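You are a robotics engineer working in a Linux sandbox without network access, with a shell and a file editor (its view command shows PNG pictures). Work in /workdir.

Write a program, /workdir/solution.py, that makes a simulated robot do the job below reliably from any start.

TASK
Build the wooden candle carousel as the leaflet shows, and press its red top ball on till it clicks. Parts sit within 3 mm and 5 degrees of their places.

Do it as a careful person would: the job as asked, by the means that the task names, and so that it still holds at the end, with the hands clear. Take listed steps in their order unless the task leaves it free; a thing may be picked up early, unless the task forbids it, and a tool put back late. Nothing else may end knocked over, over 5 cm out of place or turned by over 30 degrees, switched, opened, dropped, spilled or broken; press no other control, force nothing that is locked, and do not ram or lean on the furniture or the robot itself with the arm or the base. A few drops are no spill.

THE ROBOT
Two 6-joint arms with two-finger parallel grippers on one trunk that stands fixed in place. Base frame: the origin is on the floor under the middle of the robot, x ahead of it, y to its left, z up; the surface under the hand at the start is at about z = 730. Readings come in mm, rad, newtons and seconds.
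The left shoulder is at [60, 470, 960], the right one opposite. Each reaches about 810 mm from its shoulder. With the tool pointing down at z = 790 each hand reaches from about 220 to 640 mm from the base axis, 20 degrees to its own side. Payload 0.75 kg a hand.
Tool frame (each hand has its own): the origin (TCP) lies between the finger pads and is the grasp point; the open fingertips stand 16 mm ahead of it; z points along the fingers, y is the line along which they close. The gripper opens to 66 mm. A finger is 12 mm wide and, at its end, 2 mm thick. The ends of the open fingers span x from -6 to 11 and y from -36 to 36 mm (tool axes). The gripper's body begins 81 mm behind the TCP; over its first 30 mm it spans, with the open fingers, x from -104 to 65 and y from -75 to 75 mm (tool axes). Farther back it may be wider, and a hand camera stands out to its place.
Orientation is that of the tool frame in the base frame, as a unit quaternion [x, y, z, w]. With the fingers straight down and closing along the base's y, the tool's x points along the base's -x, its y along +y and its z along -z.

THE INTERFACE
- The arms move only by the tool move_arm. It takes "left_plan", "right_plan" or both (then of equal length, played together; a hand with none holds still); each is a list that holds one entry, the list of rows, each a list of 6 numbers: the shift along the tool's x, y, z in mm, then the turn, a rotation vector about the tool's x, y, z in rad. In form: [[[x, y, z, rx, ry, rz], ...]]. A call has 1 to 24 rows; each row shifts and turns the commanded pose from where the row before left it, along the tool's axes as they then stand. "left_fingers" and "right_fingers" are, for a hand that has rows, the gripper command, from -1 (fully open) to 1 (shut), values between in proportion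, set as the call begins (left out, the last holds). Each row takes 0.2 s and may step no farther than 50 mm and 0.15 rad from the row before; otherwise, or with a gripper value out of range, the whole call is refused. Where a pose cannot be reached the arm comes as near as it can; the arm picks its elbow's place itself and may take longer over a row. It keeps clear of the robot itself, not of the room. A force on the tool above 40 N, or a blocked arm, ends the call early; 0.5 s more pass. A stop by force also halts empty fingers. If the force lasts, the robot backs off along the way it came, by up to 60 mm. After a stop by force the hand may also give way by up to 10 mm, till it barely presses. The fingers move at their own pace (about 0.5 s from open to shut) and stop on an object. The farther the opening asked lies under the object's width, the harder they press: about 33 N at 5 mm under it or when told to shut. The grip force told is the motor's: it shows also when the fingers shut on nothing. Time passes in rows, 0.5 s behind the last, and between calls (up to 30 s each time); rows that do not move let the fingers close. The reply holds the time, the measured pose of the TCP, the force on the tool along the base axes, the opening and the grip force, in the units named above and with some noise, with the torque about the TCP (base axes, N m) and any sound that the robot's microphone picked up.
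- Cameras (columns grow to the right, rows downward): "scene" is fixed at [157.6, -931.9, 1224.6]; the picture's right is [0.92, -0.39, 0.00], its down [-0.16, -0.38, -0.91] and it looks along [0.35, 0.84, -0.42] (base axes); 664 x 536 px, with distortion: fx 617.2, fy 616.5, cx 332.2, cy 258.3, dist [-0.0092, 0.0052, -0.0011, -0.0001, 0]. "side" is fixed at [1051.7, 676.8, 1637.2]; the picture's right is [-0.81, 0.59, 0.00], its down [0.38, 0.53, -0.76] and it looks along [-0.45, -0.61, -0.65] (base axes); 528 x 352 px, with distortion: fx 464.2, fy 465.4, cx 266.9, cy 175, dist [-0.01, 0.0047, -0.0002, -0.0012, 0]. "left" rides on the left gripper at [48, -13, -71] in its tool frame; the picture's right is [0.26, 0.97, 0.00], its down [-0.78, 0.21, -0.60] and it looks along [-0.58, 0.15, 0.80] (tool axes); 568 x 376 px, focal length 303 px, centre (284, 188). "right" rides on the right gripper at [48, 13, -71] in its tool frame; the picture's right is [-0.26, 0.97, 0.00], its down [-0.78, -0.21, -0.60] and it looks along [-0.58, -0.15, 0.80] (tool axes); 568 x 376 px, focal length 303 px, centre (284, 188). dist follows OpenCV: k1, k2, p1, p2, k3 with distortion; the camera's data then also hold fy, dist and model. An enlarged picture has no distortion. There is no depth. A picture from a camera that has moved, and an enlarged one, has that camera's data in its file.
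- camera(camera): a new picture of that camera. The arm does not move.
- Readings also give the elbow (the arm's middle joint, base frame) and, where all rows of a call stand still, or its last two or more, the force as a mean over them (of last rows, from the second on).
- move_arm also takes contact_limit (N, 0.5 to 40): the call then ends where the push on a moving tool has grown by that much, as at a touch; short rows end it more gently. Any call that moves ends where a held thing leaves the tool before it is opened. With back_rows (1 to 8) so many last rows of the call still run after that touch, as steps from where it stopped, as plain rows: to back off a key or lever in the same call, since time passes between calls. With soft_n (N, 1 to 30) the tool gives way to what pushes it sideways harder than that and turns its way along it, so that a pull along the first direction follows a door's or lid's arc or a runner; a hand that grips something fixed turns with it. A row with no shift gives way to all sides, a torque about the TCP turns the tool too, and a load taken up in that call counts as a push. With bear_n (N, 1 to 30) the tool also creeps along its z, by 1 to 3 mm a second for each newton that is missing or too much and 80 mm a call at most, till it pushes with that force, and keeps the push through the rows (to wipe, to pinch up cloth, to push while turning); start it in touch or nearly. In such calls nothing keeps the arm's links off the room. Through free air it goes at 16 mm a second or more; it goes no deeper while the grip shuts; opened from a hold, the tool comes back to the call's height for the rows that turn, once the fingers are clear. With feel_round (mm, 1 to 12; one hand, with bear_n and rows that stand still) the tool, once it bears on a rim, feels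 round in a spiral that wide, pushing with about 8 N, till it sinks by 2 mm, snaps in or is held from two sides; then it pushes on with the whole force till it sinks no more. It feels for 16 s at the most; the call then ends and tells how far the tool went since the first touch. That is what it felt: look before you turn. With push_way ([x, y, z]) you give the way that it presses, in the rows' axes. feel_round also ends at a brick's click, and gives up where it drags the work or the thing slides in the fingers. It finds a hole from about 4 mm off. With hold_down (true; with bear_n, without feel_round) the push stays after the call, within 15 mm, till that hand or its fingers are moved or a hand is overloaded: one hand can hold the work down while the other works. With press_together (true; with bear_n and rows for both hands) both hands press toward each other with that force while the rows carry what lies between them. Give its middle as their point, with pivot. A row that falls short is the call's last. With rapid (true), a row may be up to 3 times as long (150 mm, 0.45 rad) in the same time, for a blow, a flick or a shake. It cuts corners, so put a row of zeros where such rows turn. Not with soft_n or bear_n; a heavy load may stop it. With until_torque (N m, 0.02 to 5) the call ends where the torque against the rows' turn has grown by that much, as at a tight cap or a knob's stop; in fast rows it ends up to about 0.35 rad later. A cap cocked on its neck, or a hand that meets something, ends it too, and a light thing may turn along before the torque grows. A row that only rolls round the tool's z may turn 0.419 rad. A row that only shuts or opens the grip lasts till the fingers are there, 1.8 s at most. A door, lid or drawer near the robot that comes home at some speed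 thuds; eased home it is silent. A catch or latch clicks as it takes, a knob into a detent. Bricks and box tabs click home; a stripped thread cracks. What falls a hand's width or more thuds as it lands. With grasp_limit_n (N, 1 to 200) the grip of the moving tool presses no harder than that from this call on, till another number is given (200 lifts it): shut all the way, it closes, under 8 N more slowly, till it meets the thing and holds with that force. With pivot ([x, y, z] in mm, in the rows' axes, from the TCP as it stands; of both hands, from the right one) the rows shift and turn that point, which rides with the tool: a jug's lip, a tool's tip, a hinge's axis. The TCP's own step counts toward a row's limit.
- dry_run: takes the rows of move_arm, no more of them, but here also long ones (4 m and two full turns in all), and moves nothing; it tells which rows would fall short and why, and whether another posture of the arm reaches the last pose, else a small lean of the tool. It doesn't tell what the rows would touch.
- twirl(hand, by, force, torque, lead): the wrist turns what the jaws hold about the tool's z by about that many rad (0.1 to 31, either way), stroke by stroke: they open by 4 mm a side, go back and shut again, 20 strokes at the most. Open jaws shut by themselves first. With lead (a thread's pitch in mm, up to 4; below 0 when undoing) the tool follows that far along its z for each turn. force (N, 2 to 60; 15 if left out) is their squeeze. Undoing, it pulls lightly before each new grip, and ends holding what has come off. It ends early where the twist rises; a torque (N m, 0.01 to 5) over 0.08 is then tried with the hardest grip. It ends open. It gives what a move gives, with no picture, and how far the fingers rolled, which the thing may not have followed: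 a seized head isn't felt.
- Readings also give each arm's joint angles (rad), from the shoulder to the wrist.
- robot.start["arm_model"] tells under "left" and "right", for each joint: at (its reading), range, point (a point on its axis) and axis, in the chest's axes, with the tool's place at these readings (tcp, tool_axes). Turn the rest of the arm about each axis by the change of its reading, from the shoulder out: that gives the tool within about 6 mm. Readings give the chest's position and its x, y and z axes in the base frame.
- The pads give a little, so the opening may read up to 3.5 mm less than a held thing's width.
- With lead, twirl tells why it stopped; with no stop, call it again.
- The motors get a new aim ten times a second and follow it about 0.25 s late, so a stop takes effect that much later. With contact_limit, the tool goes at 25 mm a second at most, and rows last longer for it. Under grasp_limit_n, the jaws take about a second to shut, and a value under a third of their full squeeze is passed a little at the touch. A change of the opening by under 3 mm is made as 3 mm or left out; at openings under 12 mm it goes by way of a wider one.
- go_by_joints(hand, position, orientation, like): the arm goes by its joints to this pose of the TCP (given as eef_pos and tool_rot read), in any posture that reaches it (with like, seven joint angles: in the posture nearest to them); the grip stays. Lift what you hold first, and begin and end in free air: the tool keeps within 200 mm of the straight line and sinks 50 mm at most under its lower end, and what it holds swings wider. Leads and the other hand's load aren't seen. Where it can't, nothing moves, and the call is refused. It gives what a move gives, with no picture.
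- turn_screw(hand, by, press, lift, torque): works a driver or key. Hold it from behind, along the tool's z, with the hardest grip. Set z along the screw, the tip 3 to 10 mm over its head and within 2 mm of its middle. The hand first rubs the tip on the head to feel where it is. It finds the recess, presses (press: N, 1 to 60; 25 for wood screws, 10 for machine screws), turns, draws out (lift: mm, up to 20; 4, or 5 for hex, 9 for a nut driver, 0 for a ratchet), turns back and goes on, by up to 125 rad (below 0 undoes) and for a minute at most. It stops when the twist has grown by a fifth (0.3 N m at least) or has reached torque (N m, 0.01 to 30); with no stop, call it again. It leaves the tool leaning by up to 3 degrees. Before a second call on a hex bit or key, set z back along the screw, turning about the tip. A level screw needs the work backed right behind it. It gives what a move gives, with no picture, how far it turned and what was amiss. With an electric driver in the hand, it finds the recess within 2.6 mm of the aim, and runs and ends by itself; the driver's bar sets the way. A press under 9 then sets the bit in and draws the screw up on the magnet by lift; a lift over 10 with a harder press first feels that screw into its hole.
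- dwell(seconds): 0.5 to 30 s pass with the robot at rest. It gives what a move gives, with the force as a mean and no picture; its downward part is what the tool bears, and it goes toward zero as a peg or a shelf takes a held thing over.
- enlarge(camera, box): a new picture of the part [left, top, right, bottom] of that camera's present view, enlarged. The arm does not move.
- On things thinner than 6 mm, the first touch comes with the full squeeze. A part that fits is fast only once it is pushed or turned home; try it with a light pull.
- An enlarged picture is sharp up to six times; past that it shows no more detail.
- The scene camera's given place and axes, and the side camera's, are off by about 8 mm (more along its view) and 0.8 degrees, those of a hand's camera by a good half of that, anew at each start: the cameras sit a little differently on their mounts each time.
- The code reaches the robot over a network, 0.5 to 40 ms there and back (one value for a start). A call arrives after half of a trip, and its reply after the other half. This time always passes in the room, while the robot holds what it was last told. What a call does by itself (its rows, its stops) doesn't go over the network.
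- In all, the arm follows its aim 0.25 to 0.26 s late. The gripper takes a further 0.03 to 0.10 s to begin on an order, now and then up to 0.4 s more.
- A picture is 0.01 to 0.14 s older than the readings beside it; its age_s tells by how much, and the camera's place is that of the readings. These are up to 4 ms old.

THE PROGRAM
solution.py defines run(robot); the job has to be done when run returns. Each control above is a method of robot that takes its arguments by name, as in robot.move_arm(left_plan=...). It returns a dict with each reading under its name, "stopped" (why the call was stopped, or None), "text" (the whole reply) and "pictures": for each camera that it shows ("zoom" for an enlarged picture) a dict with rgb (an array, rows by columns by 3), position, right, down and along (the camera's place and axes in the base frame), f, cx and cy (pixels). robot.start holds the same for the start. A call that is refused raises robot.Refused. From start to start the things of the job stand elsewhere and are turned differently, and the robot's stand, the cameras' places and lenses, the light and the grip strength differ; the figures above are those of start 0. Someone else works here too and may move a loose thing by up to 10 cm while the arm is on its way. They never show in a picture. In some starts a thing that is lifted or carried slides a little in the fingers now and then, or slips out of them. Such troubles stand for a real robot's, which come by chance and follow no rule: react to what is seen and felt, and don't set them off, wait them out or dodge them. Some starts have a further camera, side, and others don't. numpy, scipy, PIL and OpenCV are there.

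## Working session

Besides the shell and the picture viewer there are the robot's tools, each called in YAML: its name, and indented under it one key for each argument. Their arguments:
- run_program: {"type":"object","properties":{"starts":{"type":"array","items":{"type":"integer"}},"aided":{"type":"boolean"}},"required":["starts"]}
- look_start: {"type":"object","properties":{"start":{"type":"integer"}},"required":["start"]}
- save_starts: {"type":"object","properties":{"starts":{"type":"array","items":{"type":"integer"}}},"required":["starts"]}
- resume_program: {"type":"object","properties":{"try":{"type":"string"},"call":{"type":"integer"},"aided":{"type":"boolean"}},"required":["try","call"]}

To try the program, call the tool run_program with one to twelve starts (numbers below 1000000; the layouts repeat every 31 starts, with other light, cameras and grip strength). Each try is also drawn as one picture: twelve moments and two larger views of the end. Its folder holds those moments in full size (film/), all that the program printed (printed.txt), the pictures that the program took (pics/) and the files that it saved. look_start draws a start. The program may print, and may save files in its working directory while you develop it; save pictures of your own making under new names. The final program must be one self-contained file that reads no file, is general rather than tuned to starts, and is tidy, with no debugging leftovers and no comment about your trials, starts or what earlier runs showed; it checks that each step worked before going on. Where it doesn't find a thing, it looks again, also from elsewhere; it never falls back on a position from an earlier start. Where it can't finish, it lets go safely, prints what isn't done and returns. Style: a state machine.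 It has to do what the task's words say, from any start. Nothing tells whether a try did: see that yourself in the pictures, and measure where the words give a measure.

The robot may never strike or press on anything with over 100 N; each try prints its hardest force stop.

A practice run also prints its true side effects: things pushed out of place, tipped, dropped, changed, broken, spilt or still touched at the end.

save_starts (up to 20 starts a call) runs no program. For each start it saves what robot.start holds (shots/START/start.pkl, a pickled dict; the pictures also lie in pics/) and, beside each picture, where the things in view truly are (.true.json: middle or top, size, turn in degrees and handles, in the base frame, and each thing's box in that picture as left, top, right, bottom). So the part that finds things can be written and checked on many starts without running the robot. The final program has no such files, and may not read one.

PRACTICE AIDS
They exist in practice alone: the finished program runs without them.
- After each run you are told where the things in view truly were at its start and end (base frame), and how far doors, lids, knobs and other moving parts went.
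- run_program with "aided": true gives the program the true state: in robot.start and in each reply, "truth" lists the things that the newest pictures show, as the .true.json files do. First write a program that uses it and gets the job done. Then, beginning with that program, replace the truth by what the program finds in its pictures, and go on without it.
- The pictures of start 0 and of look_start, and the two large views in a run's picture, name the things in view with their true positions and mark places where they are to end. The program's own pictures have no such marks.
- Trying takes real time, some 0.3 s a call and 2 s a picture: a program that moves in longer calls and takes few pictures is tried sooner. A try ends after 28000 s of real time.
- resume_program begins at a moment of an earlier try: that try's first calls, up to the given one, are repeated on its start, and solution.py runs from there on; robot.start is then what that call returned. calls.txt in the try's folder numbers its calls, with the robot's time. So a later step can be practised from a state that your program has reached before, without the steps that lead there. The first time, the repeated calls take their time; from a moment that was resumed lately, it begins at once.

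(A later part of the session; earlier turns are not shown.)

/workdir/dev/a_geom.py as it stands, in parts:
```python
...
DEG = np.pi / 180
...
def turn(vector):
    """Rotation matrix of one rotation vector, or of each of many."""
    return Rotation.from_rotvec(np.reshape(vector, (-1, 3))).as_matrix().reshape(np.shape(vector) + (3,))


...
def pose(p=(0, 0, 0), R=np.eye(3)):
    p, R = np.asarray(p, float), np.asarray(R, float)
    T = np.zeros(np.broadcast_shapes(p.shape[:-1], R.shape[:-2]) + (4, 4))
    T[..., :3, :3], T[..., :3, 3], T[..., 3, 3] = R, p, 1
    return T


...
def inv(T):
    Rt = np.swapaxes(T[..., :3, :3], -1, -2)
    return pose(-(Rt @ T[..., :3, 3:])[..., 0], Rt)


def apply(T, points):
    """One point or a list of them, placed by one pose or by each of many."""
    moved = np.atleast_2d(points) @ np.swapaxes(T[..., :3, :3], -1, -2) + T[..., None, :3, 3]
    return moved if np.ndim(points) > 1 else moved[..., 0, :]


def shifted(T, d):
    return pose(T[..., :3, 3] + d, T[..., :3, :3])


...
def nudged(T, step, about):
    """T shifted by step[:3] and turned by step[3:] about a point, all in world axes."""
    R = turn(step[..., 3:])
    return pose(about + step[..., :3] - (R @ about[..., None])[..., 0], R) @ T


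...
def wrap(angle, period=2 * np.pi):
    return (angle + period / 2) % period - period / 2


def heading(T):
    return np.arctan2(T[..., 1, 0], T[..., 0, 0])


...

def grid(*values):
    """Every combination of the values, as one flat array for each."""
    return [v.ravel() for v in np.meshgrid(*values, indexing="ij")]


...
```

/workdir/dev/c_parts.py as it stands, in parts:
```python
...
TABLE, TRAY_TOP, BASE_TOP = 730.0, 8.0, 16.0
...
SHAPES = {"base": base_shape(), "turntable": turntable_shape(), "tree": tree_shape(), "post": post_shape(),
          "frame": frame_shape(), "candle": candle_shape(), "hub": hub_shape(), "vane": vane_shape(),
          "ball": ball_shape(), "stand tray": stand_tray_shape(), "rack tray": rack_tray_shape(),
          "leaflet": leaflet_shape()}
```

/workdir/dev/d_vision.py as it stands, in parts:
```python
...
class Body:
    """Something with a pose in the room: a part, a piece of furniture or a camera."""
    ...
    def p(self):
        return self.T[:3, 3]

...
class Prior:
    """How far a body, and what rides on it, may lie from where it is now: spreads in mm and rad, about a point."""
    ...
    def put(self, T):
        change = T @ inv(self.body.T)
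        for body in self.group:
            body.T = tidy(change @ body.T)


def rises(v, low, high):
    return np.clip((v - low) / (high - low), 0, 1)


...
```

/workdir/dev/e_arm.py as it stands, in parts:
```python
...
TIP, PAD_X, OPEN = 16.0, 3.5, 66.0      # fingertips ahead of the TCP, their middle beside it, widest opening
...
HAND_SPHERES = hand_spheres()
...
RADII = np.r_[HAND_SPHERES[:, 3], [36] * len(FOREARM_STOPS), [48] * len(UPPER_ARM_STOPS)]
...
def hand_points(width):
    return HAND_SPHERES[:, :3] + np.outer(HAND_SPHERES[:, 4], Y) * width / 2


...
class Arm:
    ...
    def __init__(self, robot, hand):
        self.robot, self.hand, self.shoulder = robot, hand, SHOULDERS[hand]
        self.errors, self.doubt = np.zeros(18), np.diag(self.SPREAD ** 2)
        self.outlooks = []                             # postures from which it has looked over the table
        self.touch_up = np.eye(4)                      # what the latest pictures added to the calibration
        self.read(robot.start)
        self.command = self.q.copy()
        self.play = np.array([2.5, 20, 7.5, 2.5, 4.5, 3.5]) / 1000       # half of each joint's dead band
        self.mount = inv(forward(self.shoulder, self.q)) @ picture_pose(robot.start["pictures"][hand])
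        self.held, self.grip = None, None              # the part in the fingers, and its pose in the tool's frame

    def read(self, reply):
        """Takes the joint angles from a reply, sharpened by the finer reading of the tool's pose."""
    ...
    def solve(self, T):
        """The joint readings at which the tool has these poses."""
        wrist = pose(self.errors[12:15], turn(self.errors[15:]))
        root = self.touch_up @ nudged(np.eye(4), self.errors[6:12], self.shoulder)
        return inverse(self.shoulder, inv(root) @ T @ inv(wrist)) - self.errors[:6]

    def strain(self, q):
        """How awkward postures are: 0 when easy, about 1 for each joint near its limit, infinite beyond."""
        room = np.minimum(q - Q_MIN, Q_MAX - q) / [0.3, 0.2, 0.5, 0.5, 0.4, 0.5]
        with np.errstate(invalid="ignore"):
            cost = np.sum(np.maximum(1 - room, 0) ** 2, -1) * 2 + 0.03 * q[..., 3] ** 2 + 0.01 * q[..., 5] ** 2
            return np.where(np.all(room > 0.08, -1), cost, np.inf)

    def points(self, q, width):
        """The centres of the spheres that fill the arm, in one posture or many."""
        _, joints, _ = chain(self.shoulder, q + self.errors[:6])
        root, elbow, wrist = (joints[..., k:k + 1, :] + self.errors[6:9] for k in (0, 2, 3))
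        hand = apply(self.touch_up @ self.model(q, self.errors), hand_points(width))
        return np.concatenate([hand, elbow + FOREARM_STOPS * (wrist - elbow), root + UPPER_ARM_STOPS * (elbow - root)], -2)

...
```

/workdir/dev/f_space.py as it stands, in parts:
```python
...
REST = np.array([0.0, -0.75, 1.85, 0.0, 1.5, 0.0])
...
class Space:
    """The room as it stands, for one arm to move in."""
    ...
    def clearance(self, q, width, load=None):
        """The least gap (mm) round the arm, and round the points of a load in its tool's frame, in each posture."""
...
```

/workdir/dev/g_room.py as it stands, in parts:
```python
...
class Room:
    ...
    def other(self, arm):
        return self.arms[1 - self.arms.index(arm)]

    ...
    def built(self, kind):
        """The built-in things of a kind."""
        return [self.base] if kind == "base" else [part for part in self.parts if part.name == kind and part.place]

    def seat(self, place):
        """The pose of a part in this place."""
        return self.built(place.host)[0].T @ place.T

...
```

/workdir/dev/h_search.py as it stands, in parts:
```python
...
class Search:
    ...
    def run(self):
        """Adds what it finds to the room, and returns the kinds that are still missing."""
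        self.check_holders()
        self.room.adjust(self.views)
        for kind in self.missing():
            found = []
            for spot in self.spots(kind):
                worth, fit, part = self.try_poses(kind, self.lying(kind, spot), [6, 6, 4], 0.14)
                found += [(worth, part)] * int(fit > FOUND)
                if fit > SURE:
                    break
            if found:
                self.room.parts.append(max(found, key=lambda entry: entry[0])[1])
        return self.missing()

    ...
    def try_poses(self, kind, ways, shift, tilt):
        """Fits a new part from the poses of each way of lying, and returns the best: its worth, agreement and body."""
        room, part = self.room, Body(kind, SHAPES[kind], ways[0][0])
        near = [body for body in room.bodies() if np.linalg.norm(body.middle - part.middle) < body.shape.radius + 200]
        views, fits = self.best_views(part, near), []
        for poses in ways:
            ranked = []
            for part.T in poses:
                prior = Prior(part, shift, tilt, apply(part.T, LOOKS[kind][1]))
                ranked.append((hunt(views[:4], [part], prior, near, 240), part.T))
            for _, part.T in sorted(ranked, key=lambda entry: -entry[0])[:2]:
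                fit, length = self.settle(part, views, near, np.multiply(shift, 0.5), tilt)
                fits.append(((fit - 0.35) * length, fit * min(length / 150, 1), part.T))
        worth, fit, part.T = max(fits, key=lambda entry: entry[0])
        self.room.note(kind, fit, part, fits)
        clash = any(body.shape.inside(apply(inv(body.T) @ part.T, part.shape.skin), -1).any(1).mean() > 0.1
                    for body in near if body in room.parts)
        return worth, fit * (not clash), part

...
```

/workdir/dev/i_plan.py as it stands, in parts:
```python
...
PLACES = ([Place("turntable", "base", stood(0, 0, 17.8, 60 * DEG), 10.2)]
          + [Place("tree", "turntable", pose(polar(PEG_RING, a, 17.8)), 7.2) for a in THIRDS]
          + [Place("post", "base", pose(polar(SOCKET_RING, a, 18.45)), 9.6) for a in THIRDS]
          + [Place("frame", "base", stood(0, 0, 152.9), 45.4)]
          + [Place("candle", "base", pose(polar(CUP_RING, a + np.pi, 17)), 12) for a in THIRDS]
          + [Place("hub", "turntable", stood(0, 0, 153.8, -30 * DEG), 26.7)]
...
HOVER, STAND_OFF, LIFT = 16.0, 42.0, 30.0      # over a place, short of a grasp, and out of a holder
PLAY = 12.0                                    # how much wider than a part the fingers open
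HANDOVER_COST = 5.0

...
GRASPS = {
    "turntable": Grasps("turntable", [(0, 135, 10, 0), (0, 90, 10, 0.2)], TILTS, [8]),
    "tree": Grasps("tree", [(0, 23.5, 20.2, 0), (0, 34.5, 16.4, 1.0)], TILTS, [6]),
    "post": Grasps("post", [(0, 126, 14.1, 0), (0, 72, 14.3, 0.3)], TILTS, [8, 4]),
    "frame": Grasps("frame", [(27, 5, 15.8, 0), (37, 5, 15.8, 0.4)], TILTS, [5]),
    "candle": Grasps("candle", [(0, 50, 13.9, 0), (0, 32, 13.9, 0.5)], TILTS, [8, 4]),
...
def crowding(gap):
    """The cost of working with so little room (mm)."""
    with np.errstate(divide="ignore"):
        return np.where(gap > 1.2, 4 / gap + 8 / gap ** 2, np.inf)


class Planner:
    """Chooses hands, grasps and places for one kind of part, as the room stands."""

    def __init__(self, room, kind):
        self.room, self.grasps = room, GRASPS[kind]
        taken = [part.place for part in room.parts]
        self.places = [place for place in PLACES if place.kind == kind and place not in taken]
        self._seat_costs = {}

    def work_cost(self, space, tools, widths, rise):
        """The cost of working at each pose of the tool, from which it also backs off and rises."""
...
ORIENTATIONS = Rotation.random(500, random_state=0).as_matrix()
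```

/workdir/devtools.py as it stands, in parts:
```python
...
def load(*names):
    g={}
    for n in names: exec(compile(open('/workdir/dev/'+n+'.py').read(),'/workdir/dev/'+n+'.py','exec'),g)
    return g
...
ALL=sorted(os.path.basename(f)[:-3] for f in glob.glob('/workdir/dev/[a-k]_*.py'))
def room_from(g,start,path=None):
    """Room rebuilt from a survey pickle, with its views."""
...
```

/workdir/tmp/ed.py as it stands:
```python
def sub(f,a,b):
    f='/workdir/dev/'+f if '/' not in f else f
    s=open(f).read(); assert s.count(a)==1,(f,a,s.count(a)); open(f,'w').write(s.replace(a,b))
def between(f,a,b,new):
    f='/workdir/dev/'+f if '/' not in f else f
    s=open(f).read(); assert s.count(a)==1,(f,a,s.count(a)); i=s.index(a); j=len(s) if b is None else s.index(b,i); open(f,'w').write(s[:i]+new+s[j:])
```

```bash
cd /workdir/tmp && python3 - <<'E'
from ed import *
sub('i_plan.py','HANDOVER_COST = 5.0','HANDOVER_COST, TURNING_COST = 5.0, 2.0\nROTORS = {"turntable": 120 * DEG, "hub": 60 * DEG}      # what spins, and the turn that repeats it\nORIENTATIONS = Rotation.random(500, random_state=0).as_matrix()')
between('i_plan.py','class Planner:',None,'''def work_cost(space, tools, widths, rise):
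    """The cost of working at each pose of the tool, from which it also backs off and rises."""
    arm, shape = space.arm, tools.shape[:-2]
    tools, widths = tools.reshape(-1, 4, 4), np.broadcast_to(widths, shape).ravel()
    ways = [tools @ pose(-back * Z) for back in (0, 15, STAND_OFF)] + [shifted(tools, share * rise * Z) for share in (0.4, 1)]
    q = arm.solve(np.array(ways))
    cost = arm.strain(q).max(0)
    cost[~(abs(q - q[0]).max((0, 2)) < 0.8)] = np.inf
    gap = np.full(len(cost), np.inf)
    for width in np.unique(widths):
        for postures, slack in zip(q, (0, 0.5, 3, 0, 1)):
            some = np.isfinite(cost) & (widths == width) & (gap > 1.2)
            if some.any():
                gap[some] = np.minimum(gap[some], space.clearance(postures[some], min(width + PLAY, OPEN)) - slack)
    return (cost + crowding(gap)).reshape(shape)


def best_stroke(room, rotor, angle):
    """How to turn a rotor by as much of an angle as one stroke can: the angle, and the hold on it or on a vane."""
    handles = [rotor] + (room.built("vane") if rotor.name == "hub" else [])
    best = (np.inf, 0, None)
    for arm in room.arms:
        fixed = Space(room, arm, [rotor, *room.riders(rotor)], False)
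        for part in handles:
            grasps = GRASPS[part.name]
            tools = part.T @ grasps.turns @ grasps.T[:, None]
            costs = work_cost(Space(room, arm, [part], False), tools, grasps.width[:, None], 0) + grasps.cost[:, None]
            i, k = np.unravel_index(np.argsort(costs, None)[:min(150, np.isfinite(costs).sum())], costs.shape)
            cost, before = costs[i, k], arm.solve(tools[i, k])
            for share in (0.25, 0.5, 0.75, 1) if len(i) else ():
                turned = nudged(tools[i, k], np.r_[0, 0, 0, rotor.up * angle * share], rotor.p)
                q = arm.solve(turned)
                cost = np.where(abs(q - before).max(1) < 0.9, np.maximum(cost, work_cost(fixed, turned, grasps.width[i], 0)), np.inf)
                before, n = q, np.argmin(cost)
                best = min(best, (cost[n] + 8 * (1 - share), angle * share, Hold(arm, part, i[n], k[n])), key=first)
    return best[1:]


class Hold:
    """One hand's grasp on a part."""

    def __init__(self, arm, part, i, k):
        grasps = GRASPS[part.name]
        self.arm, self.part, self.index = arm, part, i
        self.T, self.width, self.pad = grasps.turns[k] @ grasps.T[i], grasps.width[i], grasps.pad[i]

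    @property
    def tool(self):
        return self.part.T @ self.T


class Planner:
    """Chooses hands, grasps and places for one kind of part, as the room stands."""

    def __init__(self, room, kind, may_turn=False):
        self.room, self.kind, self.grasps = room, kind, GRASPS[kind]
        self.places = [place for place in PLACES if place.kind == kind and all(part.place is not place for part in room.parts)]
        self.spaces = {arm: Space(room, arm, [a.held for a in room.arms], False) for arm in room.arms}
        self.offers, self.meetings = {}, {}
        host, angles = room.built(self.places[0].host)[0], [0.0]
        if may_turn and kind in ("tree", "vane"):
            angles += list(np.array([-1, 1, -0.5, 0.5]) * ROTORS[host.name])
        costs = {arm: [] for arm in room.arms}
        for angle in angles:
            room.spin(host, angle)
            for arm in room.arms:
                extra = TURNING_COST * (angle != 0) + TURNING_COST * (0 < abs(angle) < 0.9 * max(angles))
                costs[arm].append(self.seat_costs(arm, self.grasps.T, self.grasps.width).min((1, 2)) + extra)
            room.spin(host, -angle)
        # For each hand and grasp: the cost of building the part in, and the rotor's turn that this needs.
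        self.final = {arm: np.min(costs[arm], 0) + self.grasps.cost for arm in room.arms}
        self.angle = {arm: np.take(angles, np.argmin(costs[arm], 0)) for arm in room.arms}

    def seat_costs(self, arm, grasps, widths):
        """For each grasp, place and turn, the cost of building the part in."""
        seats = np.array([self.room.seat(place) for place in self.places])
        space = Space(self.room, arm, [a.held for a in self.room.arms], False)
        tools = seats[:, None] @ self.grasps.turns @ grasps[:, None, None]
        return work_cost(space, tools, widths[:, None, None], self.places[0].depth + HOVER)

    def best_seat(self, arm):
        """For the part in this hand: the cost, the place, and the part's turn in it."""
        costs = self.seat_costs(arm, inv(arm.grip)[None], np.array([arm.hold.width]))[0]
        j, k = np.unravel_index(np.argmin(costs), costs.shape)
        return costs[j, k], self.places[j], self.grasps.turns[k]

    def best_pick(self, parts, spurned=()):
        """The cheapest way to get one of the parts to a place: its cost, the first hold, and the rotor's turn."""
        best, starts = (np.inf, None, 0), {}
        for part in parts:
            tools = part.T @ self.grasps.turns @ self.grasps.T[:, None]
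            for arm in self.room.arms:
                costs = work_cost(Space(self.room, arm, [part], False), tools, self.grasps.width[:, None], LIFT)
                for tool in spurned:
                    costs += 5 * (abs(tools - tool) * [1, 1, 1, 0.01] < 0.4).all((-1, -2))
                for i, k in enumerate(costs.argmin(1)):
                    hold = Hold(arm, part, i, k)
                    best = min(best, (costs[i, k] + self.final[arm][i], hold, self.angle[arm][i]), key=first)
                    starts[arm, i] = min(starts.get((arm, i), (np.inf,)), (costs[i, k] + self.grasps.cost[i], hold), key=first)
        cost, hold, _, onward = self.best_handover([start for start in starts.values() if start[0] < np.inf], best[0])
        return best if hold is None else (cost, hold, self.angle[onward.arm][onward.index])

    def best_handover(self, starts, limit):
        """The cheapest way under a limit from one of the holds, each with its cost, by way of the other hand.

        Returns the cost, the first hold, the posture in which it offers the part, and the second hold."""
        best, tries = (limit, None, None, None), 0
        pairs = [(cost + HANDOVER_COST + final, hold, j) for cost, hold in starts
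                 for j, final in enumerate(self.final[self.room.other(hold.arm)]) if final < np.inf]
        for cost, hold, j in sorted(pairs, key=first):
            if cost + 2.5 > best[0] or tries > (10 if best[1] else 80):
                break
            poses = inv(hold.T) @ self.grasps.turns @ self.grasps.T[j]
            gaps = self.hand_gaps(hold.width + 6, poses, min(self.grasps.width[j] + PLAY, OPEN))
            ks = [k for k in np.argsort(-gaps)[:8] if gaps[k] > 1.2]
            if ks and cost + 1 + crowding(gaps.max()) < best[0]:
                tries += 1
                extra, q, n = self.meeting(hold, poses[ks], crowding(gaps[ks]))
                best = min(best, (cost + extra, hold, q, Hold(self.room.other(hold.arm), hold.part, j, ks[n])), key=first)
        return best

    @staticmethod
    def hand_gaps(width, poses, other_width):
        """The least gap between a hand and another at each pose in its frame, also as either one backs off."""
        gaps, own = np.full(len(poses), np.inf), hand_points(width)
        for own_back, back in ((0, 0), (0, 15), (0, STAND_OFF), (15, 0), (STAND_OFF, 0)):
            for k in np.flatnonzero(gaps > 1.2):
                apart = cdist(apply(poses[k], hand_points(other_width) - back * Z), own - own_back * Z)
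                gaps[k] = min(gaps[k], (apart - HAND_SPHERES[:, 3] - HAND_SPHERES[:, 3:]).min() - (own_back + back) / 12)
        return gaps

    def meeting(self, hold, takes, extra):
        """The cost of the best posture in which to offer a part, that posture, and which of the taker's poses suits it."""
        giver, taker = hold.arm, self.room.other(hold.arm)
        if giver not in self.offers:
            spots = self.room.base.p + np.column_stack(grid([-140, -70], [-130, 0, 130], [110, 180, 290]))
            offers = (pose(spots[:, None], ORIENTATIONS) @ pose(-TIP * Z)).reshape(-1, 4, 4)
            cost = work_cost(self.spaces[giver], offers, 20, 0) + (offers[:, 2, 3] - TABLE) / 250
            self.offers[giver] = offers[cost < 3.5], cost[cost < 3.5]
        offers, cost = self.offers[giver]
        tools = offers[:, None] @ takes
        cost = cost[:, None] + extra
        guess = cost + taker.strain(taker.solve(tools))
        m, n = np.unravel_index(np.argsort(guess, None)[:min(80, np.isfinite(guess).sum())], guess.shape)
        if not len(m):
            return np.inf, None, 0
        q, limbs = giver.solve(offers[m]), slice(len(HAND_SPHERES) - 14, None)
        apart = np.linalg.norm(giver.points(q, 30)[:, limbs, None] - taker.points(taker.solve(tools[m, n]), 30)[:, None, limbs], axis=-1)
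        gap = np.minimum((apart - RADII[limbs, None] - RADII[limbs]).min((1, 2)),
                         self.spaces[giver].clearance(q, 30, apply(inv(hold.T), hold.part.shape.skin[::6])))
        total = cost[m, n] + work_cost(self.spaces[taker], tools[m, n], 20, 0) + crowding((gap - 8) / 2)
        k = np.argmin(total)
        return total[k], q[k], n[k]
''')
sub('i_plan.py','self.offers, self.meetings = {}, {}','self.offers = {}')
sub('a_geom.py','def grid(','''def first(entry):
    return entry[0]


def grid(''')
s=open('/workdir/dev/h_search.py').read().replace('key=lambda entry: entry[0]','key=first').replace('key=lambda entry: -entry[0]','key=first, reverse=True');open('/workdir/dev/h_search.py','w').write(s)
sub('g_room.py','''    def seat(self''','''    def riders(self, host):
        """The built-in parts that move with a thing."""
        direct = [part for part in self.parts if part.place and part.place.host == host.name]
        return direct + [rider for part in direct for rider in self.riders(part)]

    def spin(self, host, angle):
        """Notes that a thing has turned about its axis."""
        Prior(host, 0, 0, riders=self.riders(host)).put(host.T @ spin(angle))

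    def seat(self''')
sub('e_arm.py','''        self.held, self.grip = None, None              # the part in the fingers, and its pose in the tool's frame
''','''        self.hold = None                               # how it holds a part

    @property
    def held(self):
        return self.hold and self.hold.part

    @property
    def grip(self):
        """The held part's pose in the tool's frame."""
        return inv(self.hold.T)
''')
E
cd ..; cat > tmp/p1.py <<'E'
from devtools import *
t=time.time();g=load(*ALL);globals().update(g)
def tilt(T): return int(round(np.arctan2(np.hypot(T[0,2],T[1,2]),-T[2,2])/DEG))*(1 if T[2,0]>0 else -1)
def off(room,r): return wrap(heading(inv(room.seat(r.place))@r.T),ROTORS[r.name])
def turn_by(room,r,a):
    txt=''
    for _ in range(4):
        if abs(a)<0.02: break
        d,h=best_stroke(room,r,a)
        if h is None: return txt+'!noturn'
        room.spin(r,d);a-=d;txt+='@%s%d'%(h.arm.hand[0].upper(),round(d/DEG))
    return txt
for s in map(int,sys.argv[1].split(',')):
    room,_=room_from(g,s);B=[Body(n,SHAPES[n],T) for n,T in pickle.load(open(f'tmp/layout{s}.pkl','rb'))]
    room.base=B[0];room.furniture={b.name:b for b in B[1:4]};room.parts=B[4:]
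    for a in room.arms: a.q=REST.copy()
    out=[];t=time.time();last=None
    for place in PLACES:
        txt='' if place.kind==last else '| '+place.kind[:2]+' ';last=place.kind
        if place.kind in('post','ball'):
            r=room.built('turntable' if place.kind=='post' else 'hub')[0];txt+=turn_by(room,r,-off(room,r))
        loose=[p for p in room.parts if p.name==place.kind and not p.place]
        pl=Planner(room,place.kind,True);cost,hold,angle=pl.best_pick(loose)
        if angle and np.isfinite(cost):
            txt+=turn_by(room,room.built(place.host)[0],angle);pl=Planner(room,place.kind);cost,hold,_=pl.best_pick(loose)
        if np.isinf(cost):
            out.append(txt+'FAIL');loose[0].place=pl.places[0];loose[0].T=room.seat(pl.places[0]);continue
        arm=hold.arm;arm.hold=hold;txt+='%s%d'%(arm.hand[0].upper(),tilt(hold.T));pl=Planner(room,place.kind)
        c,pc,turnT=pl.best_seat(arm);h=pl.best_handover([(0,hold)],c)
        if h[1]:
            arm.hold=None;arm=h[3].arm;arm.hold=h[3];txt+='>%d'%tilt(h[3].T);c,pc,turnT=pl.best_seat(arm)
        if np.isinf(c): txt+='!seat'
        arm.hold=None;hold.part.place=pc;hold.part.T=room.seat(pc);out.append(txt+'(%.0f)'%cost)
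    print(s,room.base.p[:2].round(),'%.0fs'%(time.time()-t),' '.join(out),flush=True)
E
(./py tmp/p1.py 0,3,7 v > tmp/o1.txt 2>&1 &  ./py tmp/p1.py 12,17,19 > tmp/o2.txt 2>&1; wait); cat tmp/o1.txt tmp/o2.txt
```

```text
Traceback (most recent call last):
  File "/workdir/tmp/p1.py", line 23, in <module>
    pl=Planner(room,place.kind,True);cost,hold,angle=pl.best_pick(loose)
                                                     ~~~~~~~~~~~~^^^^^^^
  File "/workdir/dev/i_plan.py", line 169, in best_pick
    cost, hold, _, onward = self.best_handover([start for start in starts.values() if start[0] < np.inf], best[0])
                            ~~~~~~~~~~~~~~~~~~^^^^^^^^^^^^^^^^^^^^^^^^^^^^^^^^^^^^^^^^^^^^^^^^^^^^^^^^^^^^^^^^^^^^
  File "/workdir/dev/i_plan.py", line 183, in best_handover
    gaps = self.hand_gaps(hold.width + 6, poses, min(self.grasps.width[j] + PLAY, OPEN))
  File "/workdir/dev/i_plan.py", line 198, in hand_gaps
    gaps[k] = min(gaps[k], (apart - HAND_SPHERES[:, 3] - HAND_SPHERES[:, 3:]).min() - (own_back + back) / 12)
                            ~~~~~~~~~~~~~~~~~~~~~~~~~~~^~~~~~~~~~~~~~~~~~~~~
ValueError: operands could not be broadcast together with shapes (104,104) (104,2) 
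12 [439. -62.] 140s | tu R-15(0) | tr L30(1) L-45(1) @R-120L30(1) | po R-15(0) R30(0) R30(0) | fr R-30(2) | ca R30(0) R30(1) L-45(2) | hu R-15(1) | va L-30(1) L-30(1) L-45(2) @L60L30(1) L30(5) @R30L-30(3) | ba @L30L30(2)
Traceback (most recent call last):
  File "/workdir/tmp/p1.py", line 23, in <module>
    pl=Planner(room,place.kind,True);cost,hold,angle=pl.best_pick(loose)
                                                     ~~~~~~~~~~~~^^^^^^^
  File "/workdir/dev/i_plan.py", line 169, in best_pick
    cost, hold, _, onward = self.best_handover([start for start in starts.values() if start[0] < np.inf], best[0])
                            ~~~~~~~~~~~~~~~~~~^^^^^^^^^^^^^^^^^^^^^^^^^^^^^^^^^^^^^^^^^^^^^^^^^^^^^^^^^^^^^^^^^^^^
  File "/workdir/dev/i_plan.py", line 183, in best_handover
    gaps = self.hand_gaps(hold.width + 6, poses, min(self.grasps.width[j] + PLAY, OPEN))
  File "/workdir/dev/i_plan.py", line 198, in hand_gaps
    gaps[k] = min(gaps[k], (apart - HAND_SPHERES[:, 3] - HAND_SPHERES[:, 3:]).min() - (own_back + back) / 12)
                            ~~~~~~~~~~~~~~~~~~~~~~~~~~~^~~~~~~~~~~~~~~~~~~~~
ValueError: operands could not be broadcast together with shapes (104,104) (104,2) 
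```

```bash
cd /workdir && wc -l dev/*.py && cat build.sh && cat devtools.py
```

```text
   164 dev/a_geom.py
   155 dev/b_shape.py
   124 dev/c_parts.py
   286 dev/d_vision.py
   227 dev/e_arm.py
    72 dev/f_space.py
   196 dev/g_room.py
   148 dev/h_search.py
   222 dev/i_plan.py
    52 dev/shapes_param.py
    16 dev/t1.py
    10 dev/t2.py
    32 dev/t3.py
    16 dev/t4.py
    14 dev/t5.py
    17 dev/t6.py
    38 dev/t7.py
    39 dev/t8.py
    26 dev/t9.py
    51 dev/xexp_lib.py
  1905 total
#!/bin/sh
cd /workdir/dev && cat [a-k]_*.py "$@" > ../solution.py
import pickle,glob,sys,time,os
import numpy as np, cv2
np.set_printoptions(suppress=True,linewidth=200,precision=3)
def load(*names):
    g={}
    for n in names: exec(compile(open('/workdir/dev/'+n+'.py').read(),'/workdir/dev/'+n+'.py','exec'),g)
    return g
def camT(p):
    T=np.eye(4);R=np.c_[p['right'],p['down'],p['along']];U,_,V=np.linalg.svd(R);T[:3,:3]=U@V;T[:3,3]=p['position'];return T
def draw(g,view,bodies,others=None,scale=1,text='',crop=None):
    im=np.clip(view.rgb,0,255).astype(np.uint8)[...,::-1].copy()
    im=cv2.resize(im,None,fx=scale,fy=scale,interpolation=cv2.INTER_CUBIC)
    for c in g['contours']([view],bodies,bodies if others is None else others,600):
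        c.scan(4);ok=((abs(c.offset)<1.0)&(c.merit>0.25)).any(1)
        for u,o in zip(c.origin,ok): cv2.circle(im,tuple((((u+0.5)*scale-0.5)*16).astype(int)),16,(255,255,0) if o else (255,0,255),-1,cv2.LINE_AA,4)
    cv2.putText(im,text,(3,14),0,0.5,(0,255,255),1)
    return im
def sheet(ims,out,cols=3):
    h=max(i.shape[0] for i in ims);w=max(i.shape[1] for i in ims);rows=(len(ims)+cols-1)//cols
    M=np.zeros((rows*h,cols*w,3),np.uint8)
    for k,i in enumerate(ims): M[k//cols*h:k//cols*h+i.shape[0],k%cols*w:k%cols*w+i.shape[1]]=i
    cv2.imwrite(out,M)
ALL=sorted(os.path.basename(f)[:-3] for f in glob.glob('/workdir/dev/[a-k]_*.py'))
def room_from(g,start,path=None):
    """Room rebuilt from a survey pickle, with its views."""
    path=path or sorted(glob.glob(f'/workdir/runs/*_start{start}/log.pkl'))[-1]
    d=pickle.load(open(path,'rb'))
    class R: pass
    r=R();r.start=pickle.load(open(f'/workdir/shots/{start}/start.pkl','rb'))
    room=g['Room'](r);B=g['Body']
    cams=[B(n,None,T) for n,T in d['cams']];room.fixed=[c for c in cams if c.name not in g['HANDS']]
    bodies=[B(n,g['SHAPES'][n],T) for n,T in d['bodies']]
    room.base=bodies[0];room.furniture={b.name:b for b in bodies[1:4]}
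    for a,(e,db,m,q) in zip(room.arms,d['arms']): a.errors,a.doubt,a.mount,a.q=e,db,m,q;a.command=q.copy()
    views=[]
    for c,rgb,f,centre,screen in d['views']:
        v=g['View'](dict(rgb=rgb,f=f,cx=centre[0]+.5,cy=centre[1]+.5),cams[c]);v.rgb=rgb.astype(np.float32);v.screen=screen.astype(np.float32);views.append(v)
    return room,views
```

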